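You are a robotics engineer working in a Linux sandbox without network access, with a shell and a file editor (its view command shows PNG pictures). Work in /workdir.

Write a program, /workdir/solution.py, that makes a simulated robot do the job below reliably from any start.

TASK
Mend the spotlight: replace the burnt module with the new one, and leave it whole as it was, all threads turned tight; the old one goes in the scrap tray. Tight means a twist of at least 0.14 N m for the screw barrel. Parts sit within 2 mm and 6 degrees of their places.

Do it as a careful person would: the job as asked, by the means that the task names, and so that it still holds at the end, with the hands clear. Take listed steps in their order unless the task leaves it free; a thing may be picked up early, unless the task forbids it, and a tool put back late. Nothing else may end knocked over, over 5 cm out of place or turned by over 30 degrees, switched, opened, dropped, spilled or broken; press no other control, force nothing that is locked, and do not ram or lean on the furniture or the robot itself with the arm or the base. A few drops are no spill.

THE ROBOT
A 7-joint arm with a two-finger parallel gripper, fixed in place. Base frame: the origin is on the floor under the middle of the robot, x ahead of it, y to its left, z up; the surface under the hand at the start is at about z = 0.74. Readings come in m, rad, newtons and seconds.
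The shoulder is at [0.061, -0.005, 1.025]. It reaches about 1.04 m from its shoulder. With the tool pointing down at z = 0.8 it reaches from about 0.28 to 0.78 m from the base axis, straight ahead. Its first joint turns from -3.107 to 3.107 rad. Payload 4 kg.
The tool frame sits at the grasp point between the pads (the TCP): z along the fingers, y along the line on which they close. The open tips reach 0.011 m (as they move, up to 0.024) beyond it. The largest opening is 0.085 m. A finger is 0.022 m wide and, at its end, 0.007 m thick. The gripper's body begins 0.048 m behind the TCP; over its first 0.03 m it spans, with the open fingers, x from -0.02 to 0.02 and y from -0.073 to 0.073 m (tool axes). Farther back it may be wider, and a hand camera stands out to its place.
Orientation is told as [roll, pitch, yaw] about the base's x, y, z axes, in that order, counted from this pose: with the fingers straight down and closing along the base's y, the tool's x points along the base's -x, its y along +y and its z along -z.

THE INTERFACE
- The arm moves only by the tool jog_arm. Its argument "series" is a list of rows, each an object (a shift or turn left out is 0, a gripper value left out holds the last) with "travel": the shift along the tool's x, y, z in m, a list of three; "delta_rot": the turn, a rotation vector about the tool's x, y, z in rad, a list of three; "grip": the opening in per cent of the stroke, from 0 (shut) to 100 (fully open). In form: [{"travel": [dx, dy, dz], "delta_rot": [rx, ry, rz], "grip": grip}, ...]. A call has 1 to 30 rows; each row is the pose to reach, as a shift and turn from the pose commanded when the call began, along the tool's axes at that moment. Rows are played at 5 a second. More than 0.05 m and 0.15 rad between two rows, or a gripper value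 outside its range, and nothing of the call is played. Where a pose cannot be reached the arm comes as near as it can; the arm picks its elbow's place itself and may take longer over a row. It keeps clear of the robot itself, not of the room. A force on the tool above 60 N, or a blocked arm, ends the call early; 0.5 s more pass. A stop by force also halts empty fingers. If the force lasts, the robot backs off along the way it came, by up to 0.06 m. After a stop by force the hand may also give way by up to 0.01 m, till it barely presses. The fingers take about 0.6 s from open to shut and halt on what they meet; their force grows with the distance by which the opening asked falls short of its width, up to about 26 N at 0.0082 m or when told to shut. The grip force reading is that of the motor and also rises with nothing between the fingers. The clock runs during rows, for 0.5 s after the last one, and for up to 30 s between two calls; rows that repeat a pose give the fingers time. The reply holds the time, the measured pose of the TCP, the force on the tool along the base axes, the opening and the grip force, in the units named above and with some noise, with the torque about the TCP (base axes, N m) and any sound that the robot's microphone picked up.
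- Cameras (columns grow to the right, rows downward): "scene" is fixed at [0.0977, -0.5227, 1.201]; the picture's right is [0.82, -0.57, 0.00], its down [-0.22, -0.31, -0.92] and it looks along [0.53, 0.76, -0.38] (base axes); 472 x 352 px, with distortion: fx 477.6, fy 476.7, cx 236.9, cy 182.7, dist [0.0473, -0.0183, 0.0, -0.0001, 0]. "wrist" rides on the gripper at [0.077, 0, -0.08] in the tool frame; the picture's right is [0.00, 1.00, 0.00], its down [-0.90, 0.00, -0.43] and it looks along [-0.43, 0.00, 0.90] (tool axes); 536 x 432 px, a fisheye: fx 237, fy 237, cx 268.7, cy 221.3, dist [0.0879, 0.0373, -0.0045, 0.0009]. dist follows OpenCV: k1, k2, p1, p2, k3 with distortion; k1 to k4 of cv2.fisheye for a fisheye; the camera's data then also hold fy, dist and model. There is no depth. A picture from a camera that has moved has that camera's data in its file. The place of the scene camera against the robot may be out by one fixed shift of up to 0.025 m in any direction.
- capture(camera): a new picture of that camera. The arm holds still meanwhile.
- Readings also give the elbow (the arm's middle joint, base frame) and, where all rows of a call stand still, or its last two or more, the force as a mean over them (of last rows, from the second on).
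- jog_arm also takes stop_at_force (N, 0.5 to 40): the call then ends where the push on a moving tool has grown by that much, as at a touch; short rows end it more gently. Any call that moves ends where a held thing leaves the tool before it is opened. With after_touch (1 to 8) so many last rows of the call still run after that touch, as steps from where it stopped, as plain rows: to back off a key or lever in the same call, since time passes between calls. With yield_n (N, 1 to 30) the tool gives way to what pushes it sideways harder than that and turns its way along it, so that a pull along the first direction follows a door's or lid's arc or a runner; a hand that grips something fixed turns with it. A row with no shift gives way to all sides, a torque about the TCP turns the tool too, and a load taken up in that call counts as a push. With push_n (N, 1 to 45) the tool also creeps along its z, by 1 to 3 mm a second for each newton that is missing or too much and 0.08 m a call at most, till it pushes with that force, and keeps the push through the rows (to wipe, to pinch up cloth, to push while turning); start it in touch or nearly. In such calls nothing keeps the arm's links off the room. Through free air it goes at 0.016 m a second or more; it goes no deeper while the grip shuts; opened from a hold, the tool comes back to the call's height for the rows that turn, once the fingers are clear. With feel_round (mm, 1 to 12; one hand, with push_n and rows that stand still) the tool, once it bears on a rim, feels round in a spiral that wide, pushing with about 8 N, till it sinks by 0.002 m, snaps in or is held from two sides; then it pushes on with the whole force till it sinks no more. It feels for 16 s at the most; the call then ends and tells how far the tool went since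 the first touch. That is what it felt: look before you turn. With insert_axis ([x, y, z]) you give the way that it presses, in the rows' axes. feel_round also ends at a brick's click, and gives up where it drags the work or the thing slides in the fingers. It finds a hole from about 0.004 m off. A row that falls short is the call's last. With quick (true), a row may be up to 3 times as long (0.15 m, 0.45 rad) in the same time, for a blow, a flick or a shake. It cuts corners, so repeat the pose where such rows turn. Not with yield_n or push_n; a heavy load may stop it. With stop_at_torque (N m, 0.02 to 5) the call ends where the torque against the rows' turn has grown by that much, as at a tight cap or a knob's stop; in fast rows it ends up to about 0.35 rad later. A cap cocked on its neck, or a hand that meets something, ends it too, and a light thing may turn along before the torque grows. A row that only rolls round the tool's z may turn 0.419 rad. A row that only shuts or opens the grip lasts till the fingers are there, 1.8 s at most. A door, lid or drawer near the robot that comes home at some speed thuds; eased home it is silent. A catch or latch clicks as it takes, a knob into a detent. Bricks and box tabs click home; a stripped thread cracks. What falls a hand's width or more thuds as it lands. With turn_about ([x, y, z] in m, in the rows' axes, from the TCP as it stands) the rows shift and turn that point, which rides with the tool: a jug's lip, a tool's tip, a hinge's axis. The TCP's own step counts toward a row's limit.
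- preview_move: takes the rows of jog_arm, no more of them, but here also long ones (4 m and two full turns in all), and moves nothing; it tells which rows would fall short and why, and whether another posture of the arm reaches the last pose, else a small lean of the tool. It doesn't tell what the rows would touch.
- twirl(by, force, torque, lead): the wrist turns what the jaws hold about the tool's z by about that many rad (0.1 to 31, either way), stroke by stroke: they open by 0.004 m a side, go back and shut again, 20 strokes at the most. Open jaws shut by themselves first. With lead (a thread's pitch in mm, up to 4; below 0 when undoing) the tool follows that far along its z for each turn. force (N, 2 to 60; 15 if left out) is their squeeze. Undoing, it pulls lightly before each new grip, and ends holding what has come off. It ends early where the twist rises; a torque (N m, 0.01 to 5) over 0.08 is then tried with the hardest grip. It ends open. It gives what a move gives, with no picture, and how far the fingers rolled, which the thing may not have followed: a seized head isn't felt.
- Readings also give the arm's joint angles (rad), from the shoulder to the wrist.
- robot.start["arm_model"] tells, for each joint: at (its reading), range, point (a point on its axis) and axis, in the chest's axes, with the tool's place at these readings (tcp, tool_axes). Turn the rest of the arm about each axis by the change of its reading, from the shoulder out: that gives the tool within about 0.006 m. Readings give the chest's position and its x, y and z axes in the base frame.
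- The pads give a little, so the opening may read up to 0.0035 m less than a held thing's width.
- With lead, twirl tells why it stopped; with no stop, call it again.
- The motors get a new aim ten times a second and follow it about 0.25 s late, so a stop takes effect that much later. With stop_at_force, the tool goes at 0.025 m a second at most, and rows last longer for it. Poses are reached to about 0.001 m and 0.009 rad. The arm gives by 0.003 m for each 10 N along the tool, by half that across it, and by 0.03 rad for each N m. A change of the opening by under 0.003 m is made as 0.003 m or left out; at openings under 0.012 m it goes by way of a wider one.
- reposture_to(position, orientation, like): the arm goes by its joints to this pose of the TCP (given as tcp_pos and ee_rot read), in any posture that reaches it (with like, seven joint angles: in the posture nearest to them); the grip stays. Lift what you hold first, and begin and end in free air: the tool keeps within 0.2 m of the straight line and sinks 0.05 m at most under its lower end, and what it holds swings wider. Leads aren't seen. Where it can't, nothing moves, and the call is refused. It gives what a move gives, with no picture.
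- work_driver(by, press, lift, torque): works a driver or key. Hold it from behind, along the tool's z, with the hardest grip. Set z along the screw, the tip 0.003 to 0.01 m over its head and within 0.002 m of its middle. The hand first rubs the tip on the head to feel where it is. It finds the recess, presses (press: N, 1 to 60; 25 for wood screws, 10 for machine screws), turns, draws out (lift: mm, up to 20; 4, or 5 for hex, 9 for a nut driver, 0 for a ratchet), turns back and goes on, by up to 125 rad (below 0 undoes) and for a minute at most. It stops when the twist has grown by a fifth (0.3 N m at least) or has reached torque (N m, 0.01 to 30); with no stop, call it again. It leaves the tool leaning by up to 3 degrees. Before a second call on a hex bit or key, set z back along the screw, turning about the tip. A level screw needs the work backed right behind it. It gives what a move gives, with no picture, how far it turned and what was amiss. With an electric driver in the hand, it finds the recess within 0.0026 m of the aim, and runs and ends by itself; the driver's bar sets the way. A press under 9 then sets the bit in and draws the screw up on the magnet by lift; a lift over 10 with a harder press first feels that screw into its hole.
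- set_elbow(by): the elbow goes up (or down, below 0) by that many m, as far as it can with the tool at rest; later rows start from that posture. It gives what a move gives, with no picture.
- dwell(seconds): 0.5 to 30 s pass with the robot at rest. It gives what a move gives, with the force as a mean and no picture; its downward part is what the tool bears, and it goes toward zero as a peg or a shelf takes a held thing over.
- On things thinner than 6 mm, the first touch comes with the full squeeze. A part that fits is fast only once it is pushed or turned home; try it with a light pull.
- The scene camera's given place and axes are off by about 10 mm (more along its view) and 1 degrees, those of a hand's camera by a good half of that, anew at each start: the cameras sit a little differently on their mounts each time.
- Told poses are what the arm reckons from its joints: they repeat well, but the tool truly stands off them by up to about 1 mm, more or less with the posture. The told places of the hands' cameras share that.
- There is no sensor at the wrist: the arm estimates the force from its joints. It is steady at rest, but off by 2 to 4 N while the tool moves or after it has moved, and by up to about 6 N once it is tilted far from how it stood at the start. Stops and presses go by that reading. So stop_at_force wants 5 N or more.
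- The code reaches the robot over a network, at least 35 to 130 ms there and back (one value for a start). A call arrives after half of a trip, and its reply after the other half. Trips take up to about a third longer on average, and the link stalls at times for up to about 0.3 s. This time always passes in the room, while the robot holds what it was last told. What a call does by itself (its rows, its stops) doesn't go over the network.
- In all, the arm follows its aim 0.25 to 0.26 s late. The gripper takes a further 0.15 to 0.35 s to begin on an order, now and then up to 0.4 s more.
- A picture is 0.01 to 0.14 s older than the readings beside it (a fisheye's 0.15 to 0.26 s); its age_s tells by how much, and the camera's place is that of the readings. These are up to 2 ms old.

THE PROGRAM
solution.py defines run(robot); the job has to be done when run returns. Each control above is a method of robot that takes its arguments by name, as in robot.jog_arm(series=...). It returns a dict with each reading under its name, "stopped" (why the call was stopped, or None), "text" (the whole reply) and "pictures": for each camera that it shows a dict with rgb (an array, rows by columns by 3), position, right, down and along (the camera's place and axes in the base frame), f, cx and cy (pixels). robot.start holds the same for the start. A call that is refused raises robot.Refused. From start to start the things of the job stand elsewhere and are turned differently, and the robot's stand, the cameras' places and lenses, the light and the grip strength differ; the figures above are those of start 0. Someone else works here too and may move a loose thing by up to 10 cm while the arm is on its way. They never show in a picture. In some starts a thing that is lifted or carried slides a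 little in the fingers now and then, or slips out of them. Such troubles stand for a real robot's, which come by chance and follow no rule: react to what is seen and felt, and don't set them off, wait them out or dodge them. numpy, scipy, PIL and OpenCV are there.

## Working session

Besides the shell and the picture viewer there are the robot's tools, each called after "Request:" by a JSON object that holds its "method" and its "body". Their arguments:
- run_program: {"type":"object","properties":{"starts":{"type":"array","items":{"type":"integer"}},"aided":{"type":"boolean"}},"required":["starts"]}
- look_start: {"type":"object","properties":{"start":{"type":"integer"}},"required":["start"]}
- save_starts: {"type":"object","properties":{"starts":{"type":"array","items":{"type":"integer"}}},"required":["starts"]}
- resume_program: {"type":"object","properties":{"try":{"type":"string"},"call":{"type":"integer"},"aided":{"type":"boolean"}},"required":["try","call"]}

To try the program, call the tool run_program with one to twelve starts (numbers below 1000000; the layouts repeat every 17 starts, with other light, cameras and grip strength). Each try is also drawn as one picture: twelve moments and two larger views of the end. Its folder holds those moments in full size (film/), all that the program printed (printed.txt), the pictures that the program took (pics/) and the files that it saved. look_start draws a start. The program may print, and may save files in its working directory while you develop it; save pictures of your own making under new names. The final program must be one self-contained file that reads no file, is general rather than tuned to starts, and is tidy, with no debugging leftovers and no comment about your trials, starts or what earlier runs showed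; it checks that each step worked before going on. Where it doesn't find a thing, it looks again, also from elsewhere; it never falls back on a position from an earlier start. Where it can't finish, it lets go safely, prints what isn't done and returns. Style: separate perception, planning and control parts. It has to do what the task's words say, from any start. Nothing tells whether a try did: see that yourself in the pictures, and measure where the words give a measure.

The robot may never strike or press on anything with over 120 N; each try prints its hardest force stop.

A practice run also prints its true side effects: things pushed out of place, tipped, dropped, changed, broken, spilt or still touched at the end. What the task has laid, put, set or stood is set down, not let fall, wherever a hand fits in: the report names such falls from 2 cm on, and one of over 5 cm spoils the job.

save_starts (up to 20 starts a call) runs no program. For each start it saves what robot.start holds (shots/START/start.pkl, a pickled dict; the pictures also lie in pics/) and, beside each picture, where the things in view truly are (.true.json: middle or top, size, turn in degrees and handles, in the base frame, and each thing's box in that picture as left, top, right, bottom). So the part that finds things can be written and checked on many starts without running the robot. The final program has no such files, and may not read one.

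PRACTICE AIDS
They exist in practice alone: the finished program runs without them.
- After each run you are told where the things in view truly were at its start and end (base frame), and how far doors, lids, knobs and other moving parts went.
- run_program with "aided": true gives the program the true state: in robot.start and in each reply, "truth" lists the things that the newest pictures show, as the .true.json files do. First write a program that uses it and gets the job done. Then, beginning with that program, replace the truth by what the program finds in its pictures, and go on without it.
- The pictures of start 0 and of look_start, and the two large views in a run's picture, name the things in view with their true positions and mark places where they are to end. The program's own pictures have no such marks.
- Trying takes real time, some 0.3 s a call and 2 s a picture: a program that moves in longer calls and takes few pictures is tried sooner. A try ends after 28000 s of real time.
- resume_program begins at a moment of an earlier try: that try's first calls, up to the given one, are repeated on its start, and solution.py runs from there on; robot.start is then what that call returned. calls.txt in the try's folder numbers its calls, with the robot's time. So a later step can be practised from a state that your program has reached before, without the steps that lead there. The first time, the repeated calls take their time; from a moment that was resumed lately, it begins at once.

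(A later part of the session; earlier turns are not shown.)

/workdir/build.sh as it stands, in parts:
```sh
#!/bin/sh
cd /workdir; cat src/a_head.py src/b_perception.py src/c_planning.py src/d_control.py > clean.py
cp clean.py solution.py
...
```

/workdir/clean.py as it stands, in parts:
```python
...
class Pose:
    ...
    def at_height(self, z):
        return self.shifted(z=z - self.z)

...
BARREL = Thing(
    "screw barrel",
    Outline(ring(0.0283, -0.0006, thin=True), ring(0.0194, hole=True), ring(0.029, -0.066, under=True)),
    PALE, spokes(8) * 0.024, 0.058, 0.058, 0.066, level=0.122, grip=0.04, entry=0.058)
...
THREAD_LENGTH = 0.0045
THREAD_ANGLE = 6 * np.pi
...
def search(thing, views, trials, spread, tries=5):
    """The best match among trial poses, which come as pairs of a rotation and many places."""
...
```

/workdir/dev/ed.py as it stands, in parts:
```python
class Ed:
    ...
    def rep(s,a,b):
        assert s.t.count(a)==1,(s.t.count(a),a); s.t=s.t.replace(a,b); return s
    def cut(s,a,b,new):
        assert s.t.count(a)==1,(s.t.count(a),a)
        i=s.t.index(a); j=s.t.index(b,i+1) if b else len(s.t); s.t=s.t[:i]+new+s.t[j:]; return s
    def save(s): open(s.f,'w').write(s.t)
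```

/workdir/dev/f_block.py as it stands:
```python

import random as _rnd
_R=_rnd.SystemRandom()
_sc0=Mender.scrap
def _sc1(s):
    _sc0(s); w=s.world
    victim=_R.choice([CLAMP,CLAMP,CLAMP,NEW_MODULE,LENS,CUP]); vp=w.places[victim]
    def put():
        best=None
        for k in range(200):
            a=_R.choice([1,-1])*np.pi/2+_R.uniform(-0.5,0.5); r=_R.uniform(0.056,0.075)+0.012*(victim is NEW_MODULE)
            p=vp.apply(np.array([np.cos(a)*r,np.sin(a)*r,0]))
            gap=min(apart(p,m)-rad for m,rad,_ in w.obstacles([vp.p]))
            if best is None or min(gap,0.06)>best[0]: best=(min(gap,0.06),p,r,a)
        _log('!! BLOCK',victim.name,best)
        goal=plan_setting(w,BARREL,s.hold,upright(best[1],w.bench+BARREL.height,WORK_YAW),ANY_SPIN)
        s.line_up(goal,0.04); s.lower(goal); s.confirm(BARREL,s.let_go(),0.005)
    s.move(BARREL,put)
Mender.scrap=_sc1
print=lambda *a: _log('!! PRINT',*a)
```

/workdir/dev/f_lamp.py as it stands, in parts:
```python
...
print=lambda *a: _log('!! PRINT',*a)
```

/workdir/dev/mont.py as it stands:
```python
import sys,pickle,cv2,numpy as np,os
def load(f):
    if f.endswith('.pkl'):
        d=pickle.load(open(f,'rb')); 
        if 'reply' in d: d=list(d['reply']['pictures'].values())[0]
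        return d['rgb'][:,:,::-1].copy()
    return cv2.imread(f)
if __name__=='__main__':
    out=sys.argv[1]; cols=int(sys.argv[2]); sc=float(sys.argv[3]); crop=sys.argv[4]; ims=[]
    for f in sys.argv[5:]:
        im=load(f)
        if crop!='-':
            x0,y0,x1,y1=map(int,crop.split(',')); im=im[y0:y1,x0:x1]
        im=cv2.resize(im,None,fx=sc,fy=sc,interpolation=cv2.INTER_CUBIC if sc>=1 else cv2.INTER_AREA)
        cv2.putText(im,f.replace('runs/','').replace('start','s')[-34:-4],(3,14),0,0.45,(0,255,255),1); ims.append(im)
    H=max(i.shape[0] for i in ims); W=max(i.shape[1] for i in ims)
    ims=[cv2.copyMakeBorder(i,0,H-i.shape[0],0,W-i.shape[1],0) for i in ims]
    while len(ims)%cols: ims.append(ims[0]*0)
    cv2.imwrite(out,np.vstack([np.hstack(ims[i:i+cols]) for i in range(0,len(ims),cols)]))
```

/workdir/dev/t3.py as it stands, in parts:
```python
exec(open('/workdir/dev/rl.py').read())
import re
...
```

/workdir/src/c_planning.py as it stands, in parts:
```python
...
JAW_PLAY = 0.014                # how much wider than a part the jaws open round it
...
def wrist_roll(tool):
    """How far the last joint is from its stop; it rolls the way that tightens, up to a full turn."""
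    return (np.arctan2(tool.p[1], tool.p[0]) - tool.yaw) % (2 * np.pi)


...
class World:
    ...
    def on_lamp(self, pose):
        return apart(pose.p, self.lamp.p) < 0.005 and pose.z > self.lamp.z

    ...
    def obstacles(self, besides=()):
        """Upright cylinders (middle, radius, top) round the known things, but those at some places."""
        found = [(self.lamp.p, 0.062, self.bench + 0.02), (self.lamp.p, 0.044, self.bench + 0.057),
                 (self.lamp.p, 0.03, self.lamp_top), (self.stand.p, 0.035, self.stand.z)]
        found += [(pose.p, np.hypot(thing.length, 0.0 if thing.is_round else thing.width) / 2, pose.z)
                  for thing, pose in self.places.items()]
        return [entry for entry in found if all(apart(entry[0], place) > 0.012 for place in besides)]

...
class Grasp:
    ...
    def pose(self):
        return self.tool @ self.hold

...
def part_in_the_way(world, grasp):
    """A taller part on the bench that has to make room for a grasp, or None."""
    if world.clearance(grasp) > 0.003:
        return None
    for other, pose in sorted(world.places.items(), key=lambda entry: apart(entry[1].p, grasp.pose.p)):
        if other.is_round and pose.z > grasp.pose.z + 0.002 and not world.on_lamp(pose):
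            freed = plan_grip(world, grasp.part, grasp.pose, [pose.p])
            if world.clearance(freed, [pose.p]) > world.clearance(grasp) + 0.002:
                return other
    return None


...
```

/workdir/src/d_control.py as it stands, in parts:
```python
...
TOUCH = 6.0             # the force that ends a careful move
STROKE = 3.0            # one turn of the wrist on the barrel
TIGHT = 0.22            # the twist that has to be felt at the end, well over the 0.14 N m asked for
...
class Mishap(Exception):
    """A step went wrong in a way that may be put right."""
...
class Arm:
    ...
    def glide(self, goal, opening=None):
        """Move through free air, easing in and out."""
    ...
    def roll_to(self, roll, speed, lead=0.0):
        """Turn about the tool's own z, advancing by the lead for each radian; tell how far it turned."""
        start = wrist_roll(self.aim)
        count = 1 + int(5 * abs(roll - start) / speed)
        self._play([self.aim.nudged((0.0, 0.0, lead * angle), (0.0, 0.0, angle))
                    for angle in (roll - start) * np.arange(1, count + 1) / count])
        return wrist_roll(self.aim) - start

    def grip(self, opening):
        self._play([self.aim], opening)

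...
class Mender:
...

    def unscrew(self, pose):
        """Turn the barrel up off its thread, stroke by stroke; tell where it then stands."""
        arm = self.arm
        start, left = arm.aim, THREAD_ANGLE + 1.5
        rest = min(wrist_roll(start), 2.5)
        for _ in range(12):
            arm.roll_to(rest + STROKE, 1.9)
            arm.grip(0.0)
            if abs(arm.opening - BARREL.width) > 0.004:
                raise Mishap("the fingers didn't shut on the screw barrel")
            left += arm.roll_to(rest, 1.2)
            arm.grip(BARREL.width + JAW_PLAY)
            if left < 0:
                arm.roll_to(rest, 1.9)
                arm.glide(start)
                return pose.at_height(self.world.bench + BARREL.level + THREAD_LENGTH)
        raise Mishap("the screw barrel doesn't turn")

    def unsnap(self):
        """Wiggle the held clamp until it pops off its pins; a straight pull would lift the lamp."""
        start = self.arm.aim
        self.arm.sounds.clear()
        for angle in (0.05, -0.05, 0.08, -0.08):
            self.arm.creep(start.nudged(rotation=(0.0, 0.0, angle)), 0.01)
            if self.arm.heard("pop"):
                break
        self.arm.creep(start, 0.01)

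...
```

```bash
cd /workdir && python3 dev/ev.py runs/028*/log.txt; cat dev/tw.py; python3 dev/tw.py runs/028*/log.txt runs/027_start138/log.txt; grep -n "plan_setting\|= let_go" runs/028_start138/log.txt | tail -4 | cut -c1-220;  grep -n "plan_setting\|= let_go" runs/028_start139/log.txt | tail -2 | cut -c1-220
```

```text
028_start138 p8 barrel@shut_on dx0.0 dz0.7 dt-0.1; 
   114.9 c69    !! CORRUPT pick frosted lens [-0.011  0.053] 
   151.5 c99    !! CORRUPT pick reflector cup [ 0.0203 -0.0525] 
   189.5 c129   !! CORRUPT pick module clamp [ 0.0534 -0.0541] high 2.2@c184; 
   277.0 c201    !! CORRUPT seat new module [-0.0391 -0.0059] p73 clamp@shut_on dx-0.1 dz-1.5 dt0.0; 
   374.1 c279    !! CORRUPT seat frosted lens [ 0.0696 -0.0267] 
   410.7 c308    !! CORRUPT seat screw barrel [-0.0262  0.0006] 
   559.7 c402     !! PRINT The screw barrel stalls at a twist of 0.41 N m. 
   577.8 c414  !! PRINT The spotlight is mended and tight, and the burnt module is in the scrap tray.
028_start139 p10 barrel@shut_on dx0.1 dz1.3 dt0.1; 
   193.2 c119   !! CORRUPT pick module clamp [0.0264 0.0016] 
   320.5 c215    !! CORRUPT seat module clamp [0.0522 0.0027] 
   361.6 c248    !! CORRUPT seat reflector cup [ 0.0102 -0.0093] 
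   437.7 c305    !! CORRUPT seat screw barrel [-0.0266  0.0723] 
   593.9 c406     !! PRINT The screw barrel stalls at a twist of 0.28 N m. 
   609.7 c418  !! PRINT The spotlight is mended and tight, and the burnt module is in the scrap tray.
('fit', 'burnt module') 2 0.69:138/v51 v52 0.88:139/v47 v48
('fit', 'frosted lens') 5 0.0:139/v85 v86 0.86:138/v19 v20 0.86:139/v18 v19 1.0:138/v88 v89 1.0:139/v89 v90
('hand', 'burnt module') 10 0.67:138/p54 0.69:138/p53 0.69:138/p55 0.79:138/p56 0.79:139/p50
('hand', 'frosted lens') 23 0.74:138/p93 0.78:138/p91 0.79:138/p21 0.79:139/p95 0.83:138/p97
('hand', 'screw barrel') 50 0.75:139/p10 0.75:139/p11 0.76:138/p9 0.79:138/p8 0.8:139/p116
('sight', 'frosted lens') 22 0.0:138/v16 0.0:139/v101 0.0:139/v104 0.0:139/v105 0.0:139/v106
('sight', 'module clamp') 9 0.0:138/v38 0.24:139/v34 0.93:139/v80 0.94:138/v84 0.95:139/v37
('sight', 'reflector cup') 8 0.0:138/v27 0.0:138/v92 0.93:139/v93 0.94:139/v26 0.96:138/v30
('sight', 'spotlight body') 6 0.0:139/v68 0.2:138/v64 0.87:138/v75 0.89:139/v71 0.93:138/v67
import sys,re
for f in sys.argv[1:]:
    out=[];tw=[];F=None
    for l in open(f):
        if '> tighten' in l: out.append('\n  |')
        m=re.search(r'stop_at_torque.* w \S+ (\S+)(.*)',l)
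        if m: F=m[1]+('S' if 'stopped' in m[2] else '')
        m=re.search(r'= twist  -> (\S+)',l)
        if m:
            tw.append(float(m[1]))
            if len(tw)==2: out.append(f'{F}:{tw[0]-tw[1]:.2f}'); tw=[]
    print(f,*out)
runs/028_start138/log.txt 
  | None:0.05 None:-0.07 None:-0.06 None:-0.05 None:-0.01 None:-0.01 None:0.30 None:0.53
runs/028_start139/log.txt 
  | None:0.15 None:-0.02 None:-0.09 None:0.03 None:-0.01 None:0.15 None:0.15 None:0.26 None:0.30
runs/027_start138/log.txt 
  | None:-0.01 None:-0.01 None:-0.06 None:0.05 None:0.11 None:-0.05 None:0.38 None:0.45
424: 385.1 c288    = plan_setting  frosted lens <-0.1 -0.1 14.3 y-0.0 t179.6> <591.8 80.3 857.9 y-90.2 t0.0> [..] -> <591.8 80.3 857.9 y-80.2 t0.0>
435: 392.8 c294    = let_go -> <591.8 80.6 857.7 y-80.1 t0.1>
513: 443.8 c339    = plan_setting  screw barrel <0.2 -0.1 -20.1 y-0.0 t179.8> <591.8 80.3 866.4 y-80.1 t0.0> [..] -> <591.8 80.3 866.4 y-20.1 t0.0>
525: 456.2 c346    = let_go -> <591.5 80.4 866.4 y-20.1 t0.1>
505: 473.1 c336    = plan_setting  screw barrel <0.1 0.1 -20.5 y-0.0 t179.9> <692.7 81.5 866.5 y-89.8 t0.0> [..] -> <692.7 81.5 866.5 y-89.8 t0.0>
517: 483.8 c343    = let_go -> <692.0 81.5 866.4 y-89.5 t0.3>
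```

```bash
cd /workdir && awk '/move  frosted lens install/,/shut_on/' runs/028_start139/log.txt | cut -c1-200 | head -30; awk '/CORRUPT seat screw/,/plan_setting/' runs/028_start139/log.txt | grep -v "> sight\|look_twice ->" | cut -c1-200 | head -50
```

```text
 376.1 c261  > move  frosted lens install
 376.1 c261   > pick  frosted lens
 376.1 c261    > take_hold  frosted lens
 376.1 c261     > locate  frosted lens
 376.1 c261      > sight  frosted lens <578.1 177.1 753.0 y-90.2 t0.0>
 378.4 c263       = search_level frosted lens (v85) <578.1 177.1 753.0 y-90.2 t0.0> 0.0200 (..) -> 1.00<578.1 177.3 753.2 y-90.2 t0.0>
 378.4 c263      = sight -> (<578.1 177.3 753.2 y-90.2 t0.0> v85)
 378.4 c263      = plan_grip  frosted lens <578.1 177.3 753.2 y-90.2 t0.0> -> <578.1 177.3 767.3 y-90.0 t180.0> o61
 384.8 c265         . jog_arm {'stop_at_force': 10.0} [577.9 176.9 788.8] [-0.005, 0.002, -1.57] F [-0.6, -1.4, 1.9] T [0.05, 0.0, -0.04] w 0.0597 0.0   
 384.8 c266        fit frosted lens (v85 v86) <578.1 177.3 753.2 y-90.2 t0.0> -> 0.00<578.1 177.3 753.7 y-90.2 t0.0>
 384.8 c266      > look_twice  [0.5781 0.1771 1.08  ] 0.9600
 390.6 c271      = look_twice -> (v87 v88)
 390.6 c271      = search_level frosted lens (v87 v88) <578.1 177.1 753.0 y-90.2 t0.0> 0.3000 -> 1.00<588.8 254.0 754.3 y-90.2 t0.0>
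 390.6 c271      > sight  frosted lens <588.8 254.0 753.0 y-90.2 t0.0>
 392.9 c273       = search_level frosted lens (v89) <588.8 254.0 753.0 y-90.2 t0.0> 0.0200 (..) -> 1.00<588.9 253.2 753.3 y-90.2 t0.0>
 392.9 c273      = sight -> (<588.9 253.2 753.3 y-90.2 t0.0> v89)
 392.9 c273      = plan_grip  frosted lens <588.9 253.2 753.3 y-90.2 t0.0> -> <588.9 253.2 767.4 y-120.0 t180.0> o61
 399.9 c275         . jog_arm {'stop_at_force': 10.0} [588.7 253.2 788.9] [0.0, -0.004, -2.093] F [-1.9, -1.0, 1.2] T [0.22, -0.19, -0.06] w 0.0597 0.1   
 399.9 c276        fit frosted lens (v89 v90) <588.9 253.2 753.3 y-90.2 t0.0> -> 1.00<588.9 253.1 752.7 y-90.2 t0.0>
 399.9 c276     = locate -> <588.9 253.1 752.7 y-90.2 t0.0>
 399.9 c276     = plan_grip  frosted lens <588.9 253.1 752.7 y-90.2 t0.0> -> <588.9 253.1 766.9 y-120.0 t180.0> o61
 402.8 c278        . jog_arm {'stop_at_force': 8.0} [589.  252.9 766.8] [0.0, -0.004, -2.093] F [-0.6, -0.6, 0.1] T [0.12, -0.06, -0.07] w 0.0597 0.0   
 402.8 c278    = take_hold -> <588.9 253.1 752.7 y-90.2 t0.0>
 402.8 c278    > shut_on  frosted lens <588.9 253.1 752.7 y-90.2 t0.0>
 437.7 c305    !! CORRUPT seat screw barrel [-0.0266  0.0723]
 437.7 c305    > locate_seat  screw barrel
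 437.7 c305     > spot  frosted lens
 439.9 c307       = find_in_hand  p101 screw barrel <0.1 0.1 -20.5 y-0.0 t179.9> -> (0.87<0.0 0.1 -20.4 y-0.0 t179.9> False)
 439.9 c307       = search_level frosted lens (v101) <666.4 154.0 858.0 y-89.8 t0.0> 0.0200 (..) -> 0.00<0.0 0.0 0.0 y-0.0 t0.0>
 439.9 c307      = sight -> (None v101)
 439.9 c307      > look_twice  [0.6663 0.154  1.08  ] 0.9600
 443.3 c310       = find_in_hand  p102 screw barrel <0.1 0.1 -20.5 y-0.0 t179.9> -> (0.88<0.0 0.1 -20.4 y-0.0 t179.9> False)
 445.1 c312       = find_in_hand  p103 screw barrel <0.1 0.1 -20.5 y-0.0 t179.9> -> (0.86<0.0 0.1 -20.5 y-0.0 t179.9> False)
 445.1 c312      = search_level frosted lens (v102 v103) <666.4 154.0 858.0 y-89.8 t0.0> 0.3000 -> 0.27<929.0 183.9 847.2 y-89.9 t0.0>
 445.1 c312      = search_level frosted lens (v102 v103) <666.4 154.0 753.0 y-89.8 t0.0> 0.3000 -> 0.34<820.6 275.6 771.8 y-89.9 t0.0>
 445.1 c312      = search_level frosted lens (v102 v103) <666.4 154.0 771.0 y-89.8 t0.0> 0.3000 -> 0.38<817.2 275.7 778.8 y-89.9 t0.0>
 447.6 c314       = find_in_hand  p104 screw barrel <0.1 0.1 -20.5 y-0.0 t179.9> -> (0.87<0.0 0.1 -20.4 y-0.0 t179.9> False)
 447.6 c314       = search_level frosted lens (v104) <666.1 153.6 858.0 y-89.8 t0.0> 0.0200 (..) -> 0.00<0.0 0.0 0.0 y-0.0 t0.0>
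 447.6 c314      = sight -> (None v104)
 448.9 c316       = find_in_hand  p105 screw barrel <0.1 0.1 -20.5 y-0.0 t179.9> -> (0.85<0.0 0.1 -20.4 y-0.0 t179.9> False)
 448.9 c316       = search_level frosted lens (v105) <666.1 153.6 862.5 y-89.8 t0.0> 0.0200 (..) -> 0.00<0.0 0.0 0.0 y-0.0 t0.0>
 448.9 c316      = sight -> (None v105)
 450.3 c318       = find_in_hand  p106 screw barrel <0.1 0.1 -20.5 y-0.0 t179.9> -> (0.86<0.0 0.1 -20.4 y-0.0 t179.9> False)
 450.3 c318       = search_level frosted lens (v106) <666.1 153.6 867.0 y-89.8 t0.0> 0.0200 (..) -> 0.00<0.0 0.0 0.0 y-0.0 t0.0>
 450.3 c318      = sight -> (None v106)
 450.3 c318      > look_twice  (0.5300 0.2000) 1.0800
 455.3 c321       = find_in_hand  p107 screw barrel <0.1 0.1 -20.5 y-0.0 t179.9> -> (0.82<-0.0 0.1 -20.4 y-0.0 t180.0> False)
 457.1 c323       = find_in_hand  p108 screw barrel <0.1 0.1 -20.5 y-0.0 t179.9> -> (0.81<-0.0 0.1 -20.4 y-0.0 t180.0> False)
 457.1 c323      = search_level frosted lens (v107 v108) <666.4 154.0 858.0 y-89.8 t0.0> 0.3000 -> 0.75<691.2 84.7 859.7 y-89.8 t0.0>
 457.1 c323      = search_level frosted lens (v107 v108) <666.4 154.0 753.0 y-89.8 t0.0> 0.3000 -> 0.44<821.4 276.5 766.6 y-89.8 t0.0>
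 457.1 c323      = search_level frosted lens (v107 v108) <666.4 154.0 771.0 y-89.8 t0.0> 0.3000 -> 0.52<814.3 276.9 776.9 y-89.8 t0.0>
 460.5 c325       = find_in_hand  p109 screw barrel <0.1 0.1 -20.5 y-0.0 t179.9> -> (0.87<0.0 0.1 -20.4 y-0.0 t179.9> False)
 460.5 c325       = search_level frosted lens (v109) <666.1 153.6 858.0 y-89.8 t0.0> 0.0200 (..) -> 0.00<0.0 0.0 0.0 y-0.0 t0.0>
 460.5 c325      = sight -> (None v109)
 461.9 c327       = find_in_hand  p110 screw barrel <0.1 0.1 -20.5 y-0.0 t179.9> -> (0.87<0.0 0.1 -20.5 y-0.0 t179.9> False)
 461.9 c327       = search_level frosted lens (v110) <666.1 153.6 862.5 y-89.8 t0.0> 0.0200 (..) -> 0.00<0.0 0.0 0.0 y-0.0 t0.0>
 461.9 c327      = sight -> (None v110)
 463.2 c329       = find_in_hand  p111 screw barrel <0.1 0.1 -20.5 y-0.0 t179.9> -> (0.85<0.0 0.1 -20.5 y-0.0 t179.9> False)
 463.2 c329       = search_level frosted lens (v111) <666.1 153.6 867.0 y-89.8 t0.0> 0.0200 (..) -> 0.00<0.0 0.0 0.0 y-0.0 t0.0>
 463.2 c329      = sight -> (None v111)
 463.2 c329      > look_twice  (0.5300 -0.0500) 1.0800
 468.1 c332       = find_in_hand  p112 screw barrel <0.1 0.1 -20.5 y-0.0 t179.9> -> (0.84<0.0 0.1 -20.5 y-0.0 t179.9> False)
 469.9 c334       = find_in_hand  p113 screw barrel <0.1 0.1 -20.5 y-0.0 t179.9> -> (0.81<0.0 0.1 -20.5 y-0.0 t179.9> False)
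 469.9 c334      = search_level frosted lens (v112 v113) <666.4 154.0 858.0 y-89.8 t0.0> 0.3000 -> 0.77<691.7 82.1 860.7 y-89.8 t0.0>
 473.1 c336       = find_in_hand  p114 screw barrel <0.1 0.1 -20.5 y-0.0 t179.9> -> (0.88<0.0 0.1 -20.5 y-0.0 t179.9> False)
 473.1 c336       = search_level frosted lens (v114) <691.7 82.1 858.0 y-89.8 t0.0> 0.0200 (..) -> 1.00<692.7 81.5 858.2 y-89.8 t0.0>
 473.1 c336      = sight -> (<692.7 81.5 858.2 y-89.8 t0.0> v114)
 473.1 c336     = spot -> <692.7 81.5 858.2 y-89.8 t0.0>
 473.1 c336    = locate_seat -> <692.7 81.5 866.5 y-89.8 t0.0>
 473.1 c336    = plan_setting  screw barrel <0.1 0.1 -20.5 y-0.0 t179.9> <692.7 81.5 866.5 y-89.8 t0.0> [..] -> <692.7 81.5 866.5 y-89.8 t0.0>
```

```bash
cd /workdir && cat > /tmp/e2.py <<'E'
import sys; sys.path.insert(0,'/workdir/dev')
from ed import Ed
Ed('c_planning.py').rep('''                  for thing, pose in self.places.items()]
''','''                  for thing, pose in self.places.items() if thing not in self.stack]
''').rep('''and not world.on_lamp(pose):
            freed''','''and other not in world.stack:
            freed''').save()
Ed('d_control.py').cut('''    def unscrew(self, pose):''','''    def unsnap(self):''','''    def unscrew(self, pose):
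        """Turn the barrel up off its thread, with a whole turn to spare; tell where it then stands."""
        arm = self.arm
        start, left = arm.aim, THREAD_ANGLE + 2 * np.pi
        rest = min(wrist_roll(start), 2.4)
        for _ in range(14):
            arm.roll_to(rest + min(left, np.pi), 1.9)
            arm.grip(0.0)
            if abs(arm.opening - BARREL.width) > 0.004:
                raise Mishap("the fingers didn't shut on the screw barrel")
            left += arm.roll_to(rest, 1.2)
            arm.grip(BARREL.width + JAW_PLAY)
            if left < 0.05:
                arm.roll_to(rest, 1.9)
                arm.glide(start)
                return pose.at_height(self.world.bench + BARREL.level + THREAD_LENGTH)
        raise Mishap("the screw barrel doesn't turn")

''').rep('''STROKE = 3.0            # one turn of the wrist on the barrel''','''STROKE = 3.0            # one turn of the wrist in tightening''').save()
E
python3 /tmp/e2.py && ./build.sh dev dev/f_block.py
```

```text
1416 solution.py
```

Request:
{"method": "run_program", "body": {"starts": [138,139,140,141,142,146]}}

```text
start 138: the program ran to its end; ended at 465 s after 296 calls; force stops 0; side effects: none; picture: runs/029_start138/film.png
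truly, at the start (base frame, m): module middle [0.552, 0.28, 0.759], turned -90.0 degrees; frosted lens middle [0.592, 0.08, 0.852], turned -90.0 degrees; screw barrel middle [0.592, 0.08, 0.829], turned -90.0 degrees; scrap tray top [0.573, -0.159, 0.744], turned -129.0 degrees
truly, at the end (base frame, m): module middle [0.592, 0.08, 0.814], turned -90.0 degrees; reflector cup middle [0.433, -0.064, 0.756], turned -89.0 degrees; frosted lens middle [0.478, 0.176, 0.746], turned -89.0 degrees; module clamp middle [0.372, 0.145, 0.744], turned -90.0 degrees; screw barrel middle [0.314, 0.163, 0.773], turned -88.0 degrees; burnt module middle [0.573, -0.159, 0.745], turned -90.0 degrees; scrap tray top [0.573, -0.159, 0.744], turned -129.0 degrees; spotlight body middle [0.592, 0.08, 0.784], turned -90.0 degrees; leaflet middle [0.785, 0.174, 0.873], turned -77.0 degrees; scrap tray middle [0.573, -0.159, 0.755], turned -129.0 degrees

start 139: the program ran to its end; ended at 582 s after 380 calls; force stops 0; side effects: none; picture: runs/029_start139/film.png
truly, at the start (base frame, m): module middle [0.652, 0.28, 0.759], turned -90.0 degrees; frosted lens middle [0.692, 0.08, 0.852], turned -90.0 degrees; screw barrel middle [0.692, 0.08, 0.829], turned -90.0 degrees; scrap tray top [0.63, -0.174, 0.744], turned -61.0 degrees; scrap tray middle [0.63, -0.174, 0.755], turned -61.0 degrees; spotlight body middle [0.692, 0.08, 0.784], turned -90.0 degrees
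truly, at the end (base frame, m): frosted lens middle [0.692, 0.08, 0.852], turned -91.0 degrees; screw barrel middle [0.692, 0.08, 0.829], turned -89.0 degrees; burnt module middle [0.63, -0.174, 0.745], turned -90.0 degrees; scrap tray top [0.63, -0.175, 0.744], turned -61.0 degrees; spotlight body middle [0.692, 0.08, 0.784], turned -91.0 degrees; leaflet middle [0.917, 0.137, 0.873], turned -81.0 degrees

start 140: the program ran to its end; ended at 521 s after 335 calls; force stops 0; side effects: none; picture: runs/029_start140/film.png
truly, at the start (base frame, m): module middle [0.602, 0.33, 0.759], turned -90.0 degrees; frosted lens middle [0.642, 0.13, 0.852], turned -90.0 degrees; screw barrel middle [0.642, 0.13, 0.829], turned -90.0 degrees; scrap tray top [0.612, -0.051, 0.744], turned -99.0 degrees; spotlight body middle [0.642, 0.13, 0.784], turned -90.0 degrees; scrap tray middle [0.612, -0.051, 0.755], turned -99.0 degrees
truly, at the end (base frame, m): module middle [0.642, 0.131, 0.814], turned -91.0 degrees; reflector cup middle [0.642, 0.13, 0.834], turned -90.0 degrees; frosted lens middle [0.526, 0.225, 0.746], turned -89.0 degrees; module clamp middle [0.642, 0.13, 0.821], turned -91.0 degrees; screw barrel middle [0.584, 0.236, 0.773], turned -90.0 degrees; burnt module middle [0.612, -0.051, 0.745], turned -90.0 degrees; scrap tray top [0.612, -0.051, 0.744], turned -99.0 degrees; spotlight body middle [0.642, 0.13, 0.784], turned -91.0 degrees; scrap tray middle [0.612, -0.051, 0.755], turned -99.0 degrees; leaflet middle [0.875, 0.213, 0.873], turned -75.0 degrees

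start 141: the program ran to its end; ended at 412 s after 279 calls; force stops 0; side effects: none; picture: runs/029_start141/film.png
truly, at the start (base frame, m): module middle [0.602, 0.38, 0.759], turned -90.0 degrees; frosted lens middle [0.642, 0.18, 0.852], turned -90.0 degrees; screw barrel middle [0.642, 0.18, 0.829], turned -90.0 degrees; scrap tray top [0.607, -0.08, 0.744], turned -124.0 degrees; spotlight body middle [0.642, 0.18, 0.784], turned -90.0 degrees
truly, at the end (base frame, m): module middle [0.642, 0.18, 0.814], turned -91.0 degrees; reflector cup middle [0.467, 0.036, 0.756], turned -88.0 degrees; frosted lens middle [0.527, 0.276, 0.746], turned -89.0 degrees; module clamp middle [0.423, 0.246, 0.744], turned -89.0 degrees; screw barrel middle [0.359, 0.218, 0.773], turned -89.0 degrees; burnt module middle [0.607, -0.08, 0.745], turned -90.0 degrees; scrap tray top [0.608, -0.08, 0.744], turned -124.0 degrees; spotlight body middle [0.642, 0.18, 0.784], turned -91.0 degrees; scrap tray middle [0.608, -0.08, 0.755], turned -124.0 degrees; leaflet middle [0.869, 0.056, 0.873], turned -81.0 degrees

start 142: the program ran to its end; ended at 274 s after 184 calls; force stops 0; side effects: spot barrel is still touched; picture: runs/029_start142/film.png
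truly, at the start (base frame, m): module middle [0.602, 0.38, 0.759], turned -90.0 degrees; frosted lens middle [0.642, 0.18, 0.852], turned -90.0 degrees; screw barrel middle [0.642, 0.18, 0.829], turned -90.0 degrees; scrap tray top [0.65, 0.024, 0.744], turned -91.0 degrees; spotlight body middle [0.642, 0.18, 0.784], turned -90.0 degrees; scrap tray middle [0.65, 0.024, 0.755], turned -91.0 degrees
truly, at the end (base frame, m): module middle [0.602, 0.38, 0.759], turned -90.0 degrees; reflector cup middle [0.467, 0.036, 0.756], turned -90.0 degrees; frosted lens middle [0.527, 0.276, 0.746], turned -90.0 degrees; module clamp middle [0.422, 0.246, 0.744], turned -90.0 degrees; screw barrel middle [0.497, 0.155, 0.883], turned -89.0 degrees; burnt module middle [0.65, 0.025, 0.745], turned -90.0 degrees; scrap tray top [0.65, 0.024, 0.744], turned -91.0 degrees; spotlight body middle [0.642, 0.181, 0.784], turned -90.0 degrees; scrap tray middle [0.65, 0.024, 0.755], turned -91.0 degrees; leaflet middle [0.89, 0.114, 0.873], turned -85.0 degrees
CRASH TypeError("unsupported operand type(s) for @: 'NoneType' and 'Pose'")

start 146: the program ran to its end; ended at 561 s after 376 calls; force stops 0; side effects: none; picture: runs/029_start146/film.png
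truly, at the start (base frame, m): module middle [0.552, 0.38, 0.759], turned -90.0 degrees; frosted lens middle [0.592, 0.18, 0.852], turned -90.0 degrees; screw barrel middle [0.592, 0.18, 0.829], turned -90.0 degrees; scrap tray top [0.552, -0.05, 0.744], turned -63.0 degrees; bulb body middle [0.552, -0.312, 0.78], turned 0.0 degrees; scrap tray middle [0.552, -0.05, 0.755], turned -63.0 degrees; bulb body middle [0.552, -0.39, 0.78], turned 0.0 degrees; bulb driver middle [0.637, -0.312, 0.761], turned -90.0 degrees
truly, at the end (base frame, m): frosted lens middle [0.592, 0.18, 0.852], turned -89.0 degrees; screw barrel middle [0.592, 0.18, 0.829], turned -90.0 degrees; burnt module middle [0.552, -0.05, 0.745], turned -90.0 degrees; scrap tray top [0.552, -0.05, 0.744], turned -63.0 degrees; spotlight body middle [0.592, 0.18, 0.784], turned -91.0 degrees; leaflet middle [0.805, 0.17, 0.873], turned -87.0 degrees; scrap tray middle [0.552, -0.05, 0.755], turned -63.0 degrees
```

```bash
cd /workdir && python3 dev/ev.py runs/029*/log.txt | cut -c1-170 | grep -v "^(" ; grep -A12 CRASH runs/029_start142/log.txt | grep "in put\|in line_up"; awk '/move  module clamp install/,/RAISE/' runs/029_start138/log.txt | grep -v "> sight\|look_twice ->\|= sight" | cut -c1-170 | head -24; awk '/move  frosted lens install/,/RAISE/' runs/029_start140/log.txt | grep -v "> sight\|look_twice ->\|= sight" | cut -c1-170 | head -14
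```

```text
029_start138 
   264.4 c184    !! BLOCK module clamp (0.06, array([0.314 , 0.1622, 0.7485]), 0.06045687752221366, -1.8605620152 
   457.0 c291      !! RAISE locate the module clamp is nowhere in sight and in reach 
   457.0 c291  !! PRINT Stopping: the module clamp is nowhere in sight and in reach. 
   465.3 c296  !! PRINT Not done: fit the module clamp; fit the reflector cup; fit the frosted lens; fit the scre
029_start139 p10 barrel@shut_on dx0.1 dz1.4 dt-0.2; 
   286.2 c188    !! BLOCK module clamp (0.06, array([ 0.4349, -0.0585,  0.7487]), 0.06926970260311291, -1.4150777 
   566.5 c368     !! PRINT The screw barrel stalls at a twist of 0.43 N m. 
   582.2 c380  !! PRINT The spotlight is mended and tight, and the burnt module is in the scrap tray.
029_start140 high 2.8@c167; 
   280.0 c184    !! BLOCK frosted lens (np.float64(0.05868941062731908), array([0.5831, 0.2352, 0.7528]), 0.05777 
   512.7 c330      !! RAISE locate the frosted lens is nowhere in sight and in reach 
   512.7 c330  !! PRINT Stopping: the frosted lens is nowhere in sight and in reach. 
   520.5 c335  !! PRINT Not done: fit the frosted lens; fit the screw barrel; make the last check.
029_start141 
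   257.9 c184    !! BLOCK module clamp (0.06, array([0.3586, 0.2176, 0.7486]), 0.06920565378687696, -1.1694914089 
   315.3 c226     !! RAISE shut_on the module clamp can't be made out in the fingers 
   315.3 c226   !! PRINT Trying again: the module clamp can't be made out in the fingers. 
   336.8 c238     !! RAISE shut_on the module clamp can't be made out in the fingers 
   336.8 c238   !! PRINT Trying again: the module clamp can't be made out in the fingers. 
   358.6 c250     !! RAISE shut_on the module clamp can't be made out in the fingers 
   358.6 c250   !! PRINT Trying again: the module clamp can't be made out in the fingers. 
   379.9 c262     !! RAISE shut_on the module clamp can't be made out in the fingers 
   379.9 c262   !! PRINT Trying again: the module clamp can't be made out in the fingers. 
   401.4 c274     !! RAISE shut_on the module clamp can't be made out in the fingers 
   401.4 c274   !! PRINT Trying again: the module clamp can't be made out in the fingers. 
   401.4 c274   !! RAISE move the module clamp couldn't be moved in 5 attempts 
   401.4 c274  !! PRINT Stopping: the module clamp couldn't be moved in 5 attempts. 
   411.8 c279  !! PRINT Not done: fit the module clamp; fit the reflector cup; fit the frosted lens; fit the scre
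029_start142 high 2.1@c167; 
   274.1 c184    !! BLOCK new module (0.06, array([0.6817, 0.4152, 0.761 ]), 0.0865414352378374, 1.94481733501102 
   274.1 c184  !! CRASH Traceback (most recent call last):
029_start146 high 2.8@c167; 
   273.6 c184    !! BLOCK new module (0.06, array([0.4641, 0.3769, 0.761 ]), 0.08697467079875786, -1.520854573000 high 2.1@c236; 
   546.9 c364     !! PRINT The screw barrel stalls at a twist of 0.49 N m. 
   561.1 c376  !! PRINT The spotlight is mended and tight, and the burnt module is in the scrap tray.
 306.6 c216  > move  module clamp install
 306.6 c216   > pick  module clamp
 306.6 c216    > take_hold  module clamp
 306.6 c216     > locate  module clamp
 310.6 c219       = search_level module clamp (v66) <372.1 145.3 748.5 y-89.6 t0.0> 0.0200 (..) -> 1.00<372.0 145.3 748.4 y-89.5 t0.0>
 310.6 c219      = plan_grip  module clamp <372.0 145.3 748.4 y-89.5 t0.0> -> <372.0 145.3 763.8 y0.5 t180.0> o52
 319.1 c221         . jog_arm {'stop_at_force': 10.0} [372.4 145.4 783.8] [-0.003, 0.0, 0.011] F [0.8, -1.0, 0.5] T [0.02, 0.02, 0.14] w 0.0518 0.0   
 319.1 c222        fit module clamp (v66 v67) <372.0 145.3 748.4 y-89.5 t0.0> -> 0.30<372.1 145.3 748.9 y-89.5 t0.0>
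 319.1 c222      > look_twice  [0.3721 0.1453 1.08  ] 0.9600
 327.9 c227      = search_level module clamp (v68 v69) <372.1 145.3 749.0 y-89.6 t0.0> 0.3000 -> 1.00<371.9 145.6 748.7 y-89.4 t0.0>
 330.1 c229       = search_level module clamp (v70) <371.9 145.6 749.0 y-89.4 t0.0> 0.0200 (..) -> 1.00<372.0 145.3 748.8 y-89.5 t0.0>
 330.1 c229      = plan_grip  module clamp <372.0 145.3 748.8 y-89.5 t0.0> -> <372.0 145.3 764.2 y0.5 t180.0> o52
 338.8 c231         . jog_arm {'stop_at_force': 10.0} [371.9 145.4 784.6] [0.0, -0.001, 0.014] F [0.2, -1.8, 1.1] T [0.2, 0.13, 0.21] w 0.0518 0.1   
 338.8 c232        fit module clamp (v70 v71) <372.0 145.3 748.8 y-89.5 t0.0> -> 0.30<372.0 145.3 749.5 y-89.6 t0.0>
 338.8 c232      = search_level module clamp (v68 v69) <372.1 145.3 767.0 y-89.6 t0.0> 0.3000 -> 1.00<371.9 146.5 751.0 y-89.4 t0.0>
 345.4 c235       = search_level module clamp (v72) <371.9 146.5 767.0 y-89.4 t0.0> 0.0200 (..) -> 0.00<371.8 146.4 763.7 y-89.5 t0.0>
 345.4 c235      > look_twice  (0.5300 0.2000) 1.0800
 352.5 c240      = search_level module clamp (v73 v74) <372.1 145.3 749.0 y-89.6 t0.0> 0.3000 -> 0.78<372.1 144.8 747.4 y-89.5 t0.0>
 356.0 c242       = search_level module clamp (v75) <372.1 144.8 749.0 y-89.5 t0.0> 0.0200 (..) -> 1.00<371.7 145.4 748.8 y-89.5 t0.0>
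 356.0 c242      = plan_grip  module clamp <371.7 145.4 748.8 y-89.5 t0.0> -> <371.7 145.4 764.2 y0.5 t180.0> o52
 364.6 c244         . jog_arm {'stop_at_force': 10.0} [371.2 146.2 785.2] [-0.002, -0.002, 0.011] F [-0.4, -0.6, -0.1] T [-0.01, -0.01, 0.26] w 0.0518 0.1   
 364.6 c245        fit module clamp (v75 v76) <371.7 145.4 748.8 y-89.5 t0.0> -> 0.28<371.7 145.4 749.0 y-89.4 t0.0>
 364.6 c245      = search_level module clamp (v73 v74) <372.1 145.3 767.0 y-89.6 t0.0> 0.3000 -> 0.86<374.6 147.6 753.8 y-89.6 t0.0>
 371.1 c248       = search_level module clamp (v77) <374.6 147.6 767.0 y-89.6 t0.0> 0.0200 (..) -> 0.00<372.0 146.5 763.7 y-89.5 t0.0>
 388.4 c265  > move  frosted lens install
 388.4 c265   > pick  frosted lens
 388.4 c265    > take_hold  frosted lens
 388.4 c265     > locate  frosted lens
 390.6 c267       = search_level frosted lens (v83) <526.2 224.9 752.8 y-90.1 t0.0> 0.0200 (..) -> 1.00<526.3 224.9 752.9 y-90.1 t0.0>
 390.6 c267      = plan_grip  frosted lens <526.3 224.9 752.9 y-90.1 t0.0> -> <526.3 224.9 767.0 y-150.0 t180.0> o61
 399.0 c269         . jog_arm {'stop_at_force': 10.0} [526.1 224.1 788.6] [0.005, -0.005, -2.62] F [1.3, -0.3, 0.6] T [0.14, 0.24, -0.07] w 0.0595 0.1   
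 399.0 c270        fit frosted lens (v83 v84) <526.3 224.9 752.9 y-90.1 t0.0> -> 0.46<526.3 224.9 753.1 y-90.1 t0.0>
 399.0 c270      > look_twice  [0.5262 0.2249 1.08  ] 0.9599
 407.3 c275      = search_level frosted lens (v85 v86) <526.2 224.9 752.9 y-90.1 t0.0> 0.3000 -> 0.86<525.8 225.3 753.7 y-90.1 t0.0>
 409.6 c277       = search_level frosted lens (v87) <525.8 225.3 752.9 y-90.1 t0.0> 0.0200 (..) -> 1.00<526.0 225.0 753.0 y-90.1 t0.0>
 409.6 c277      = plan_grip  frosted lens <526.0 225.0 753.0 y-90.1 t0.0> -> <526.0 225.0 767.1 y-150.0 t180.0> o61
 418.0 c279         . jog_arm {'stop_at_force': 10.0} [526.1 224.7 788.4] [-0.004, -0.005, -2.616] F [0.7, 0.9, -3.1] T [-0.04, 0.12, -0.31] w 0.0595 0.2   
 418.0 c280        fit frosted lens (v87 v88) <526.0 225.0 753.0 y-90.1 t0.0> -> 0.46<526.0 225.0 752.7 y-90.1 t0.0>
```

```bash
cd /workdir && awk '/move  module clamp install/,/RAISE/' runs/029_start141/log.txt | grep "plan_grip\|find_in_hand\|fit mod" | cut -c1-170 | head; python3 dev/mont.py v/a.png 3 1.3 100,60,440,380 runs/029_start138/p067.png runs/029_start140/p084.png runs/029_start141/p068.png
```

```text
 302.8 c219      = plan_grip  module clamp <422.3 244.8 748.5 y-89.7 t0.0> -> <422.3 244.8 763.9 y0.3 t180.0> o52
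 311.3 c222        fit module clamp (v66 v67) <422.3 244.8 748.5 y-89.7 t0.0> -> 0.71<422.3 244.8 748.7 y-89.9 t0.0>
 311.3 c222     = plan_grip  module clamp <422.3 244.8 748.7 y-89.9 t0.0> -> <422.3 244.8 764.1 y0.1 t180.0> o52
 315.3 c226     = find_in_hand  p68 module clamp <-0.5 0.0 15.9 y90.0 t179.7> -> (0.34<-0.6 -0.1 15.9 y89.6 t179.7> False)
```

View /workdir/v/a.png

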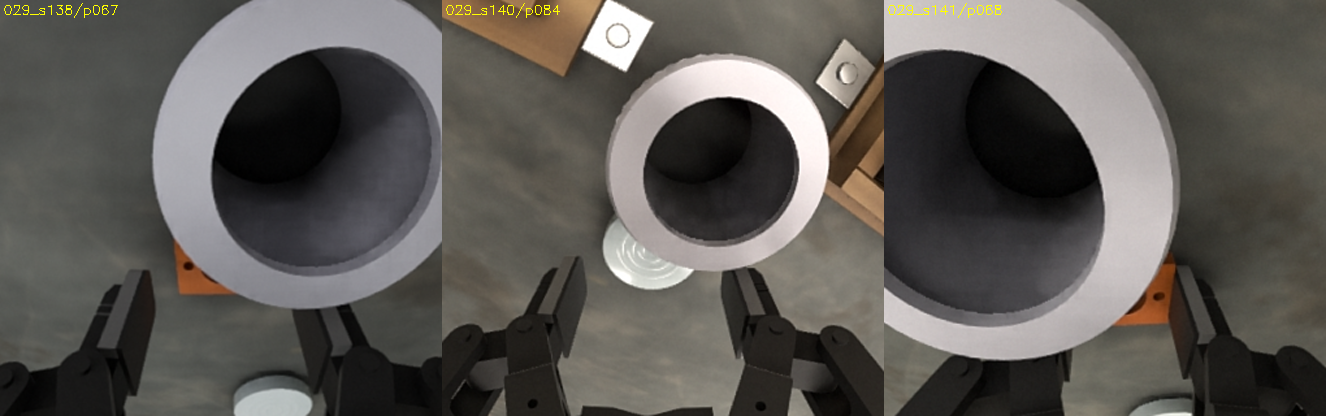

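```bash
cd /workdir && python3 - <<'E'
import re,glob,numpy as np
for f in sorted(glob.glob('/workdir/runs/*/log.txt')):
    T=open(f).read()
    if 'SLIP' in T or 'BLOCK' in T: continue
    last={};part=None;ev=[]
    for l in T.split('\n'):
        m=re.search(r'> move  (\w+ \w+) (\w+)',l)
        if m: part,put=m[1],m[2]
        m=re.search(r'= let_go -> <(\S+) (\S+) (\S+) y(\S+)',l)
        if m and part: last[part]=np.array(list(map(float,m.groups())))
        if '> locate ' in l: ev=[]
        m=re.search(r'(search_level|fit) .*-> ([\d.]+)<',l)
        if m: ev.append(m[1][0]+m[2])
        m=re.search(r'= locate -> <(\S+) (\S+) (\S+) y(\S+)',l)
        if m and part in last:
            p=np.array(list(map(float,m.groups()))); d=p-last[part]
            if np.hypot(*d[:2])>15: print(f[14:-8],part,last[part][:2],d.round(0),ev[:6],'nearest',min(round(np.hypot(*(q-p)[:2])) for k,q in last.items() if k!=part) if len(last)>1 else '')
E
awk '/move  module clamp install/,/let_go/' runs/029_start139/log.txt | grep "plan_grip\|RAISE\|plan_sett\|= lower" | cut -c1-170 | head
```

```text
020_start108 module clamp [467.5   5.4] [-26. -57.   0.  -0.] ['s1.00', 'f0.00', 's0.99', 's0.05', 's1.00', 'f1.00'] nearest 215
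022_start118 module clamp [457.2  80.2] [ 60. -66.   0.   3.] ['s1.00', 'f0.02', 's0.94', 's0.00', 's1.00', 'f1.00'] nearest 102
022_start122 screw barrel [547.2  54.5] [-41. -45.  -0.  -0.] ['s0.00', 's0.93', 's0.37', 's1.00', 'f0.97'] nearest 199
024_start129 screw barrel [446.8 155.4] [-25.   5.  -0.  -0.] ['s0.00', 's0.99', 's1.00', 'f0.94'] nearest 171
024_start131 module clamp [422.6 195.8] [-78.  26.  -1.   2.] ['s1.00', 'f0.00', 's1.00', 's1.00', 'f1.00'] nearest 184
027_start143 module clamp [501.9  85.3] [54. 27. -1. -1.] ['s1.00', 'f0.00', 's0.99', 's1.00', 'f1.00'] nearest 94
027_start144 module clamp [422.4 195.5] [-30. -40.   0.  -0.] ['s1.00', 'f0.00', 's1.00', 's1.00', 'f1.00'] nearest 115
028_start139 frosted lens [578.1 177.1] [11. 76. -0.  0.] ['s1.00', 'f0.00', 's1.00', 's1.00', 'f1.00'] nearest 200
 335.1 c223      = plan_grip  module clamp <503.2 -47.9 748.6 y-90.3 t0.0> -> <503.2 -47.9 764.0 y179.7 t180.0> o52
 343.7 c226     = plan_grip  module clamp <503.2 -47.9 748.7 y-90.3 t0.0> -> <503.2 -47.9 764.1 y179.7 t180.0> o52
 356.6 c235    = plan_setting  module clamp <0.2 -0.0 15.8 y-90.2 t180.0> <692.5 82.2 825.1 y-90.1 t0.0> (0.0000 3.1416) -> <692.5 82.2 825.1 y-90.1 t0.0>
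 365.9 c240    = lower -> 0.0007
```

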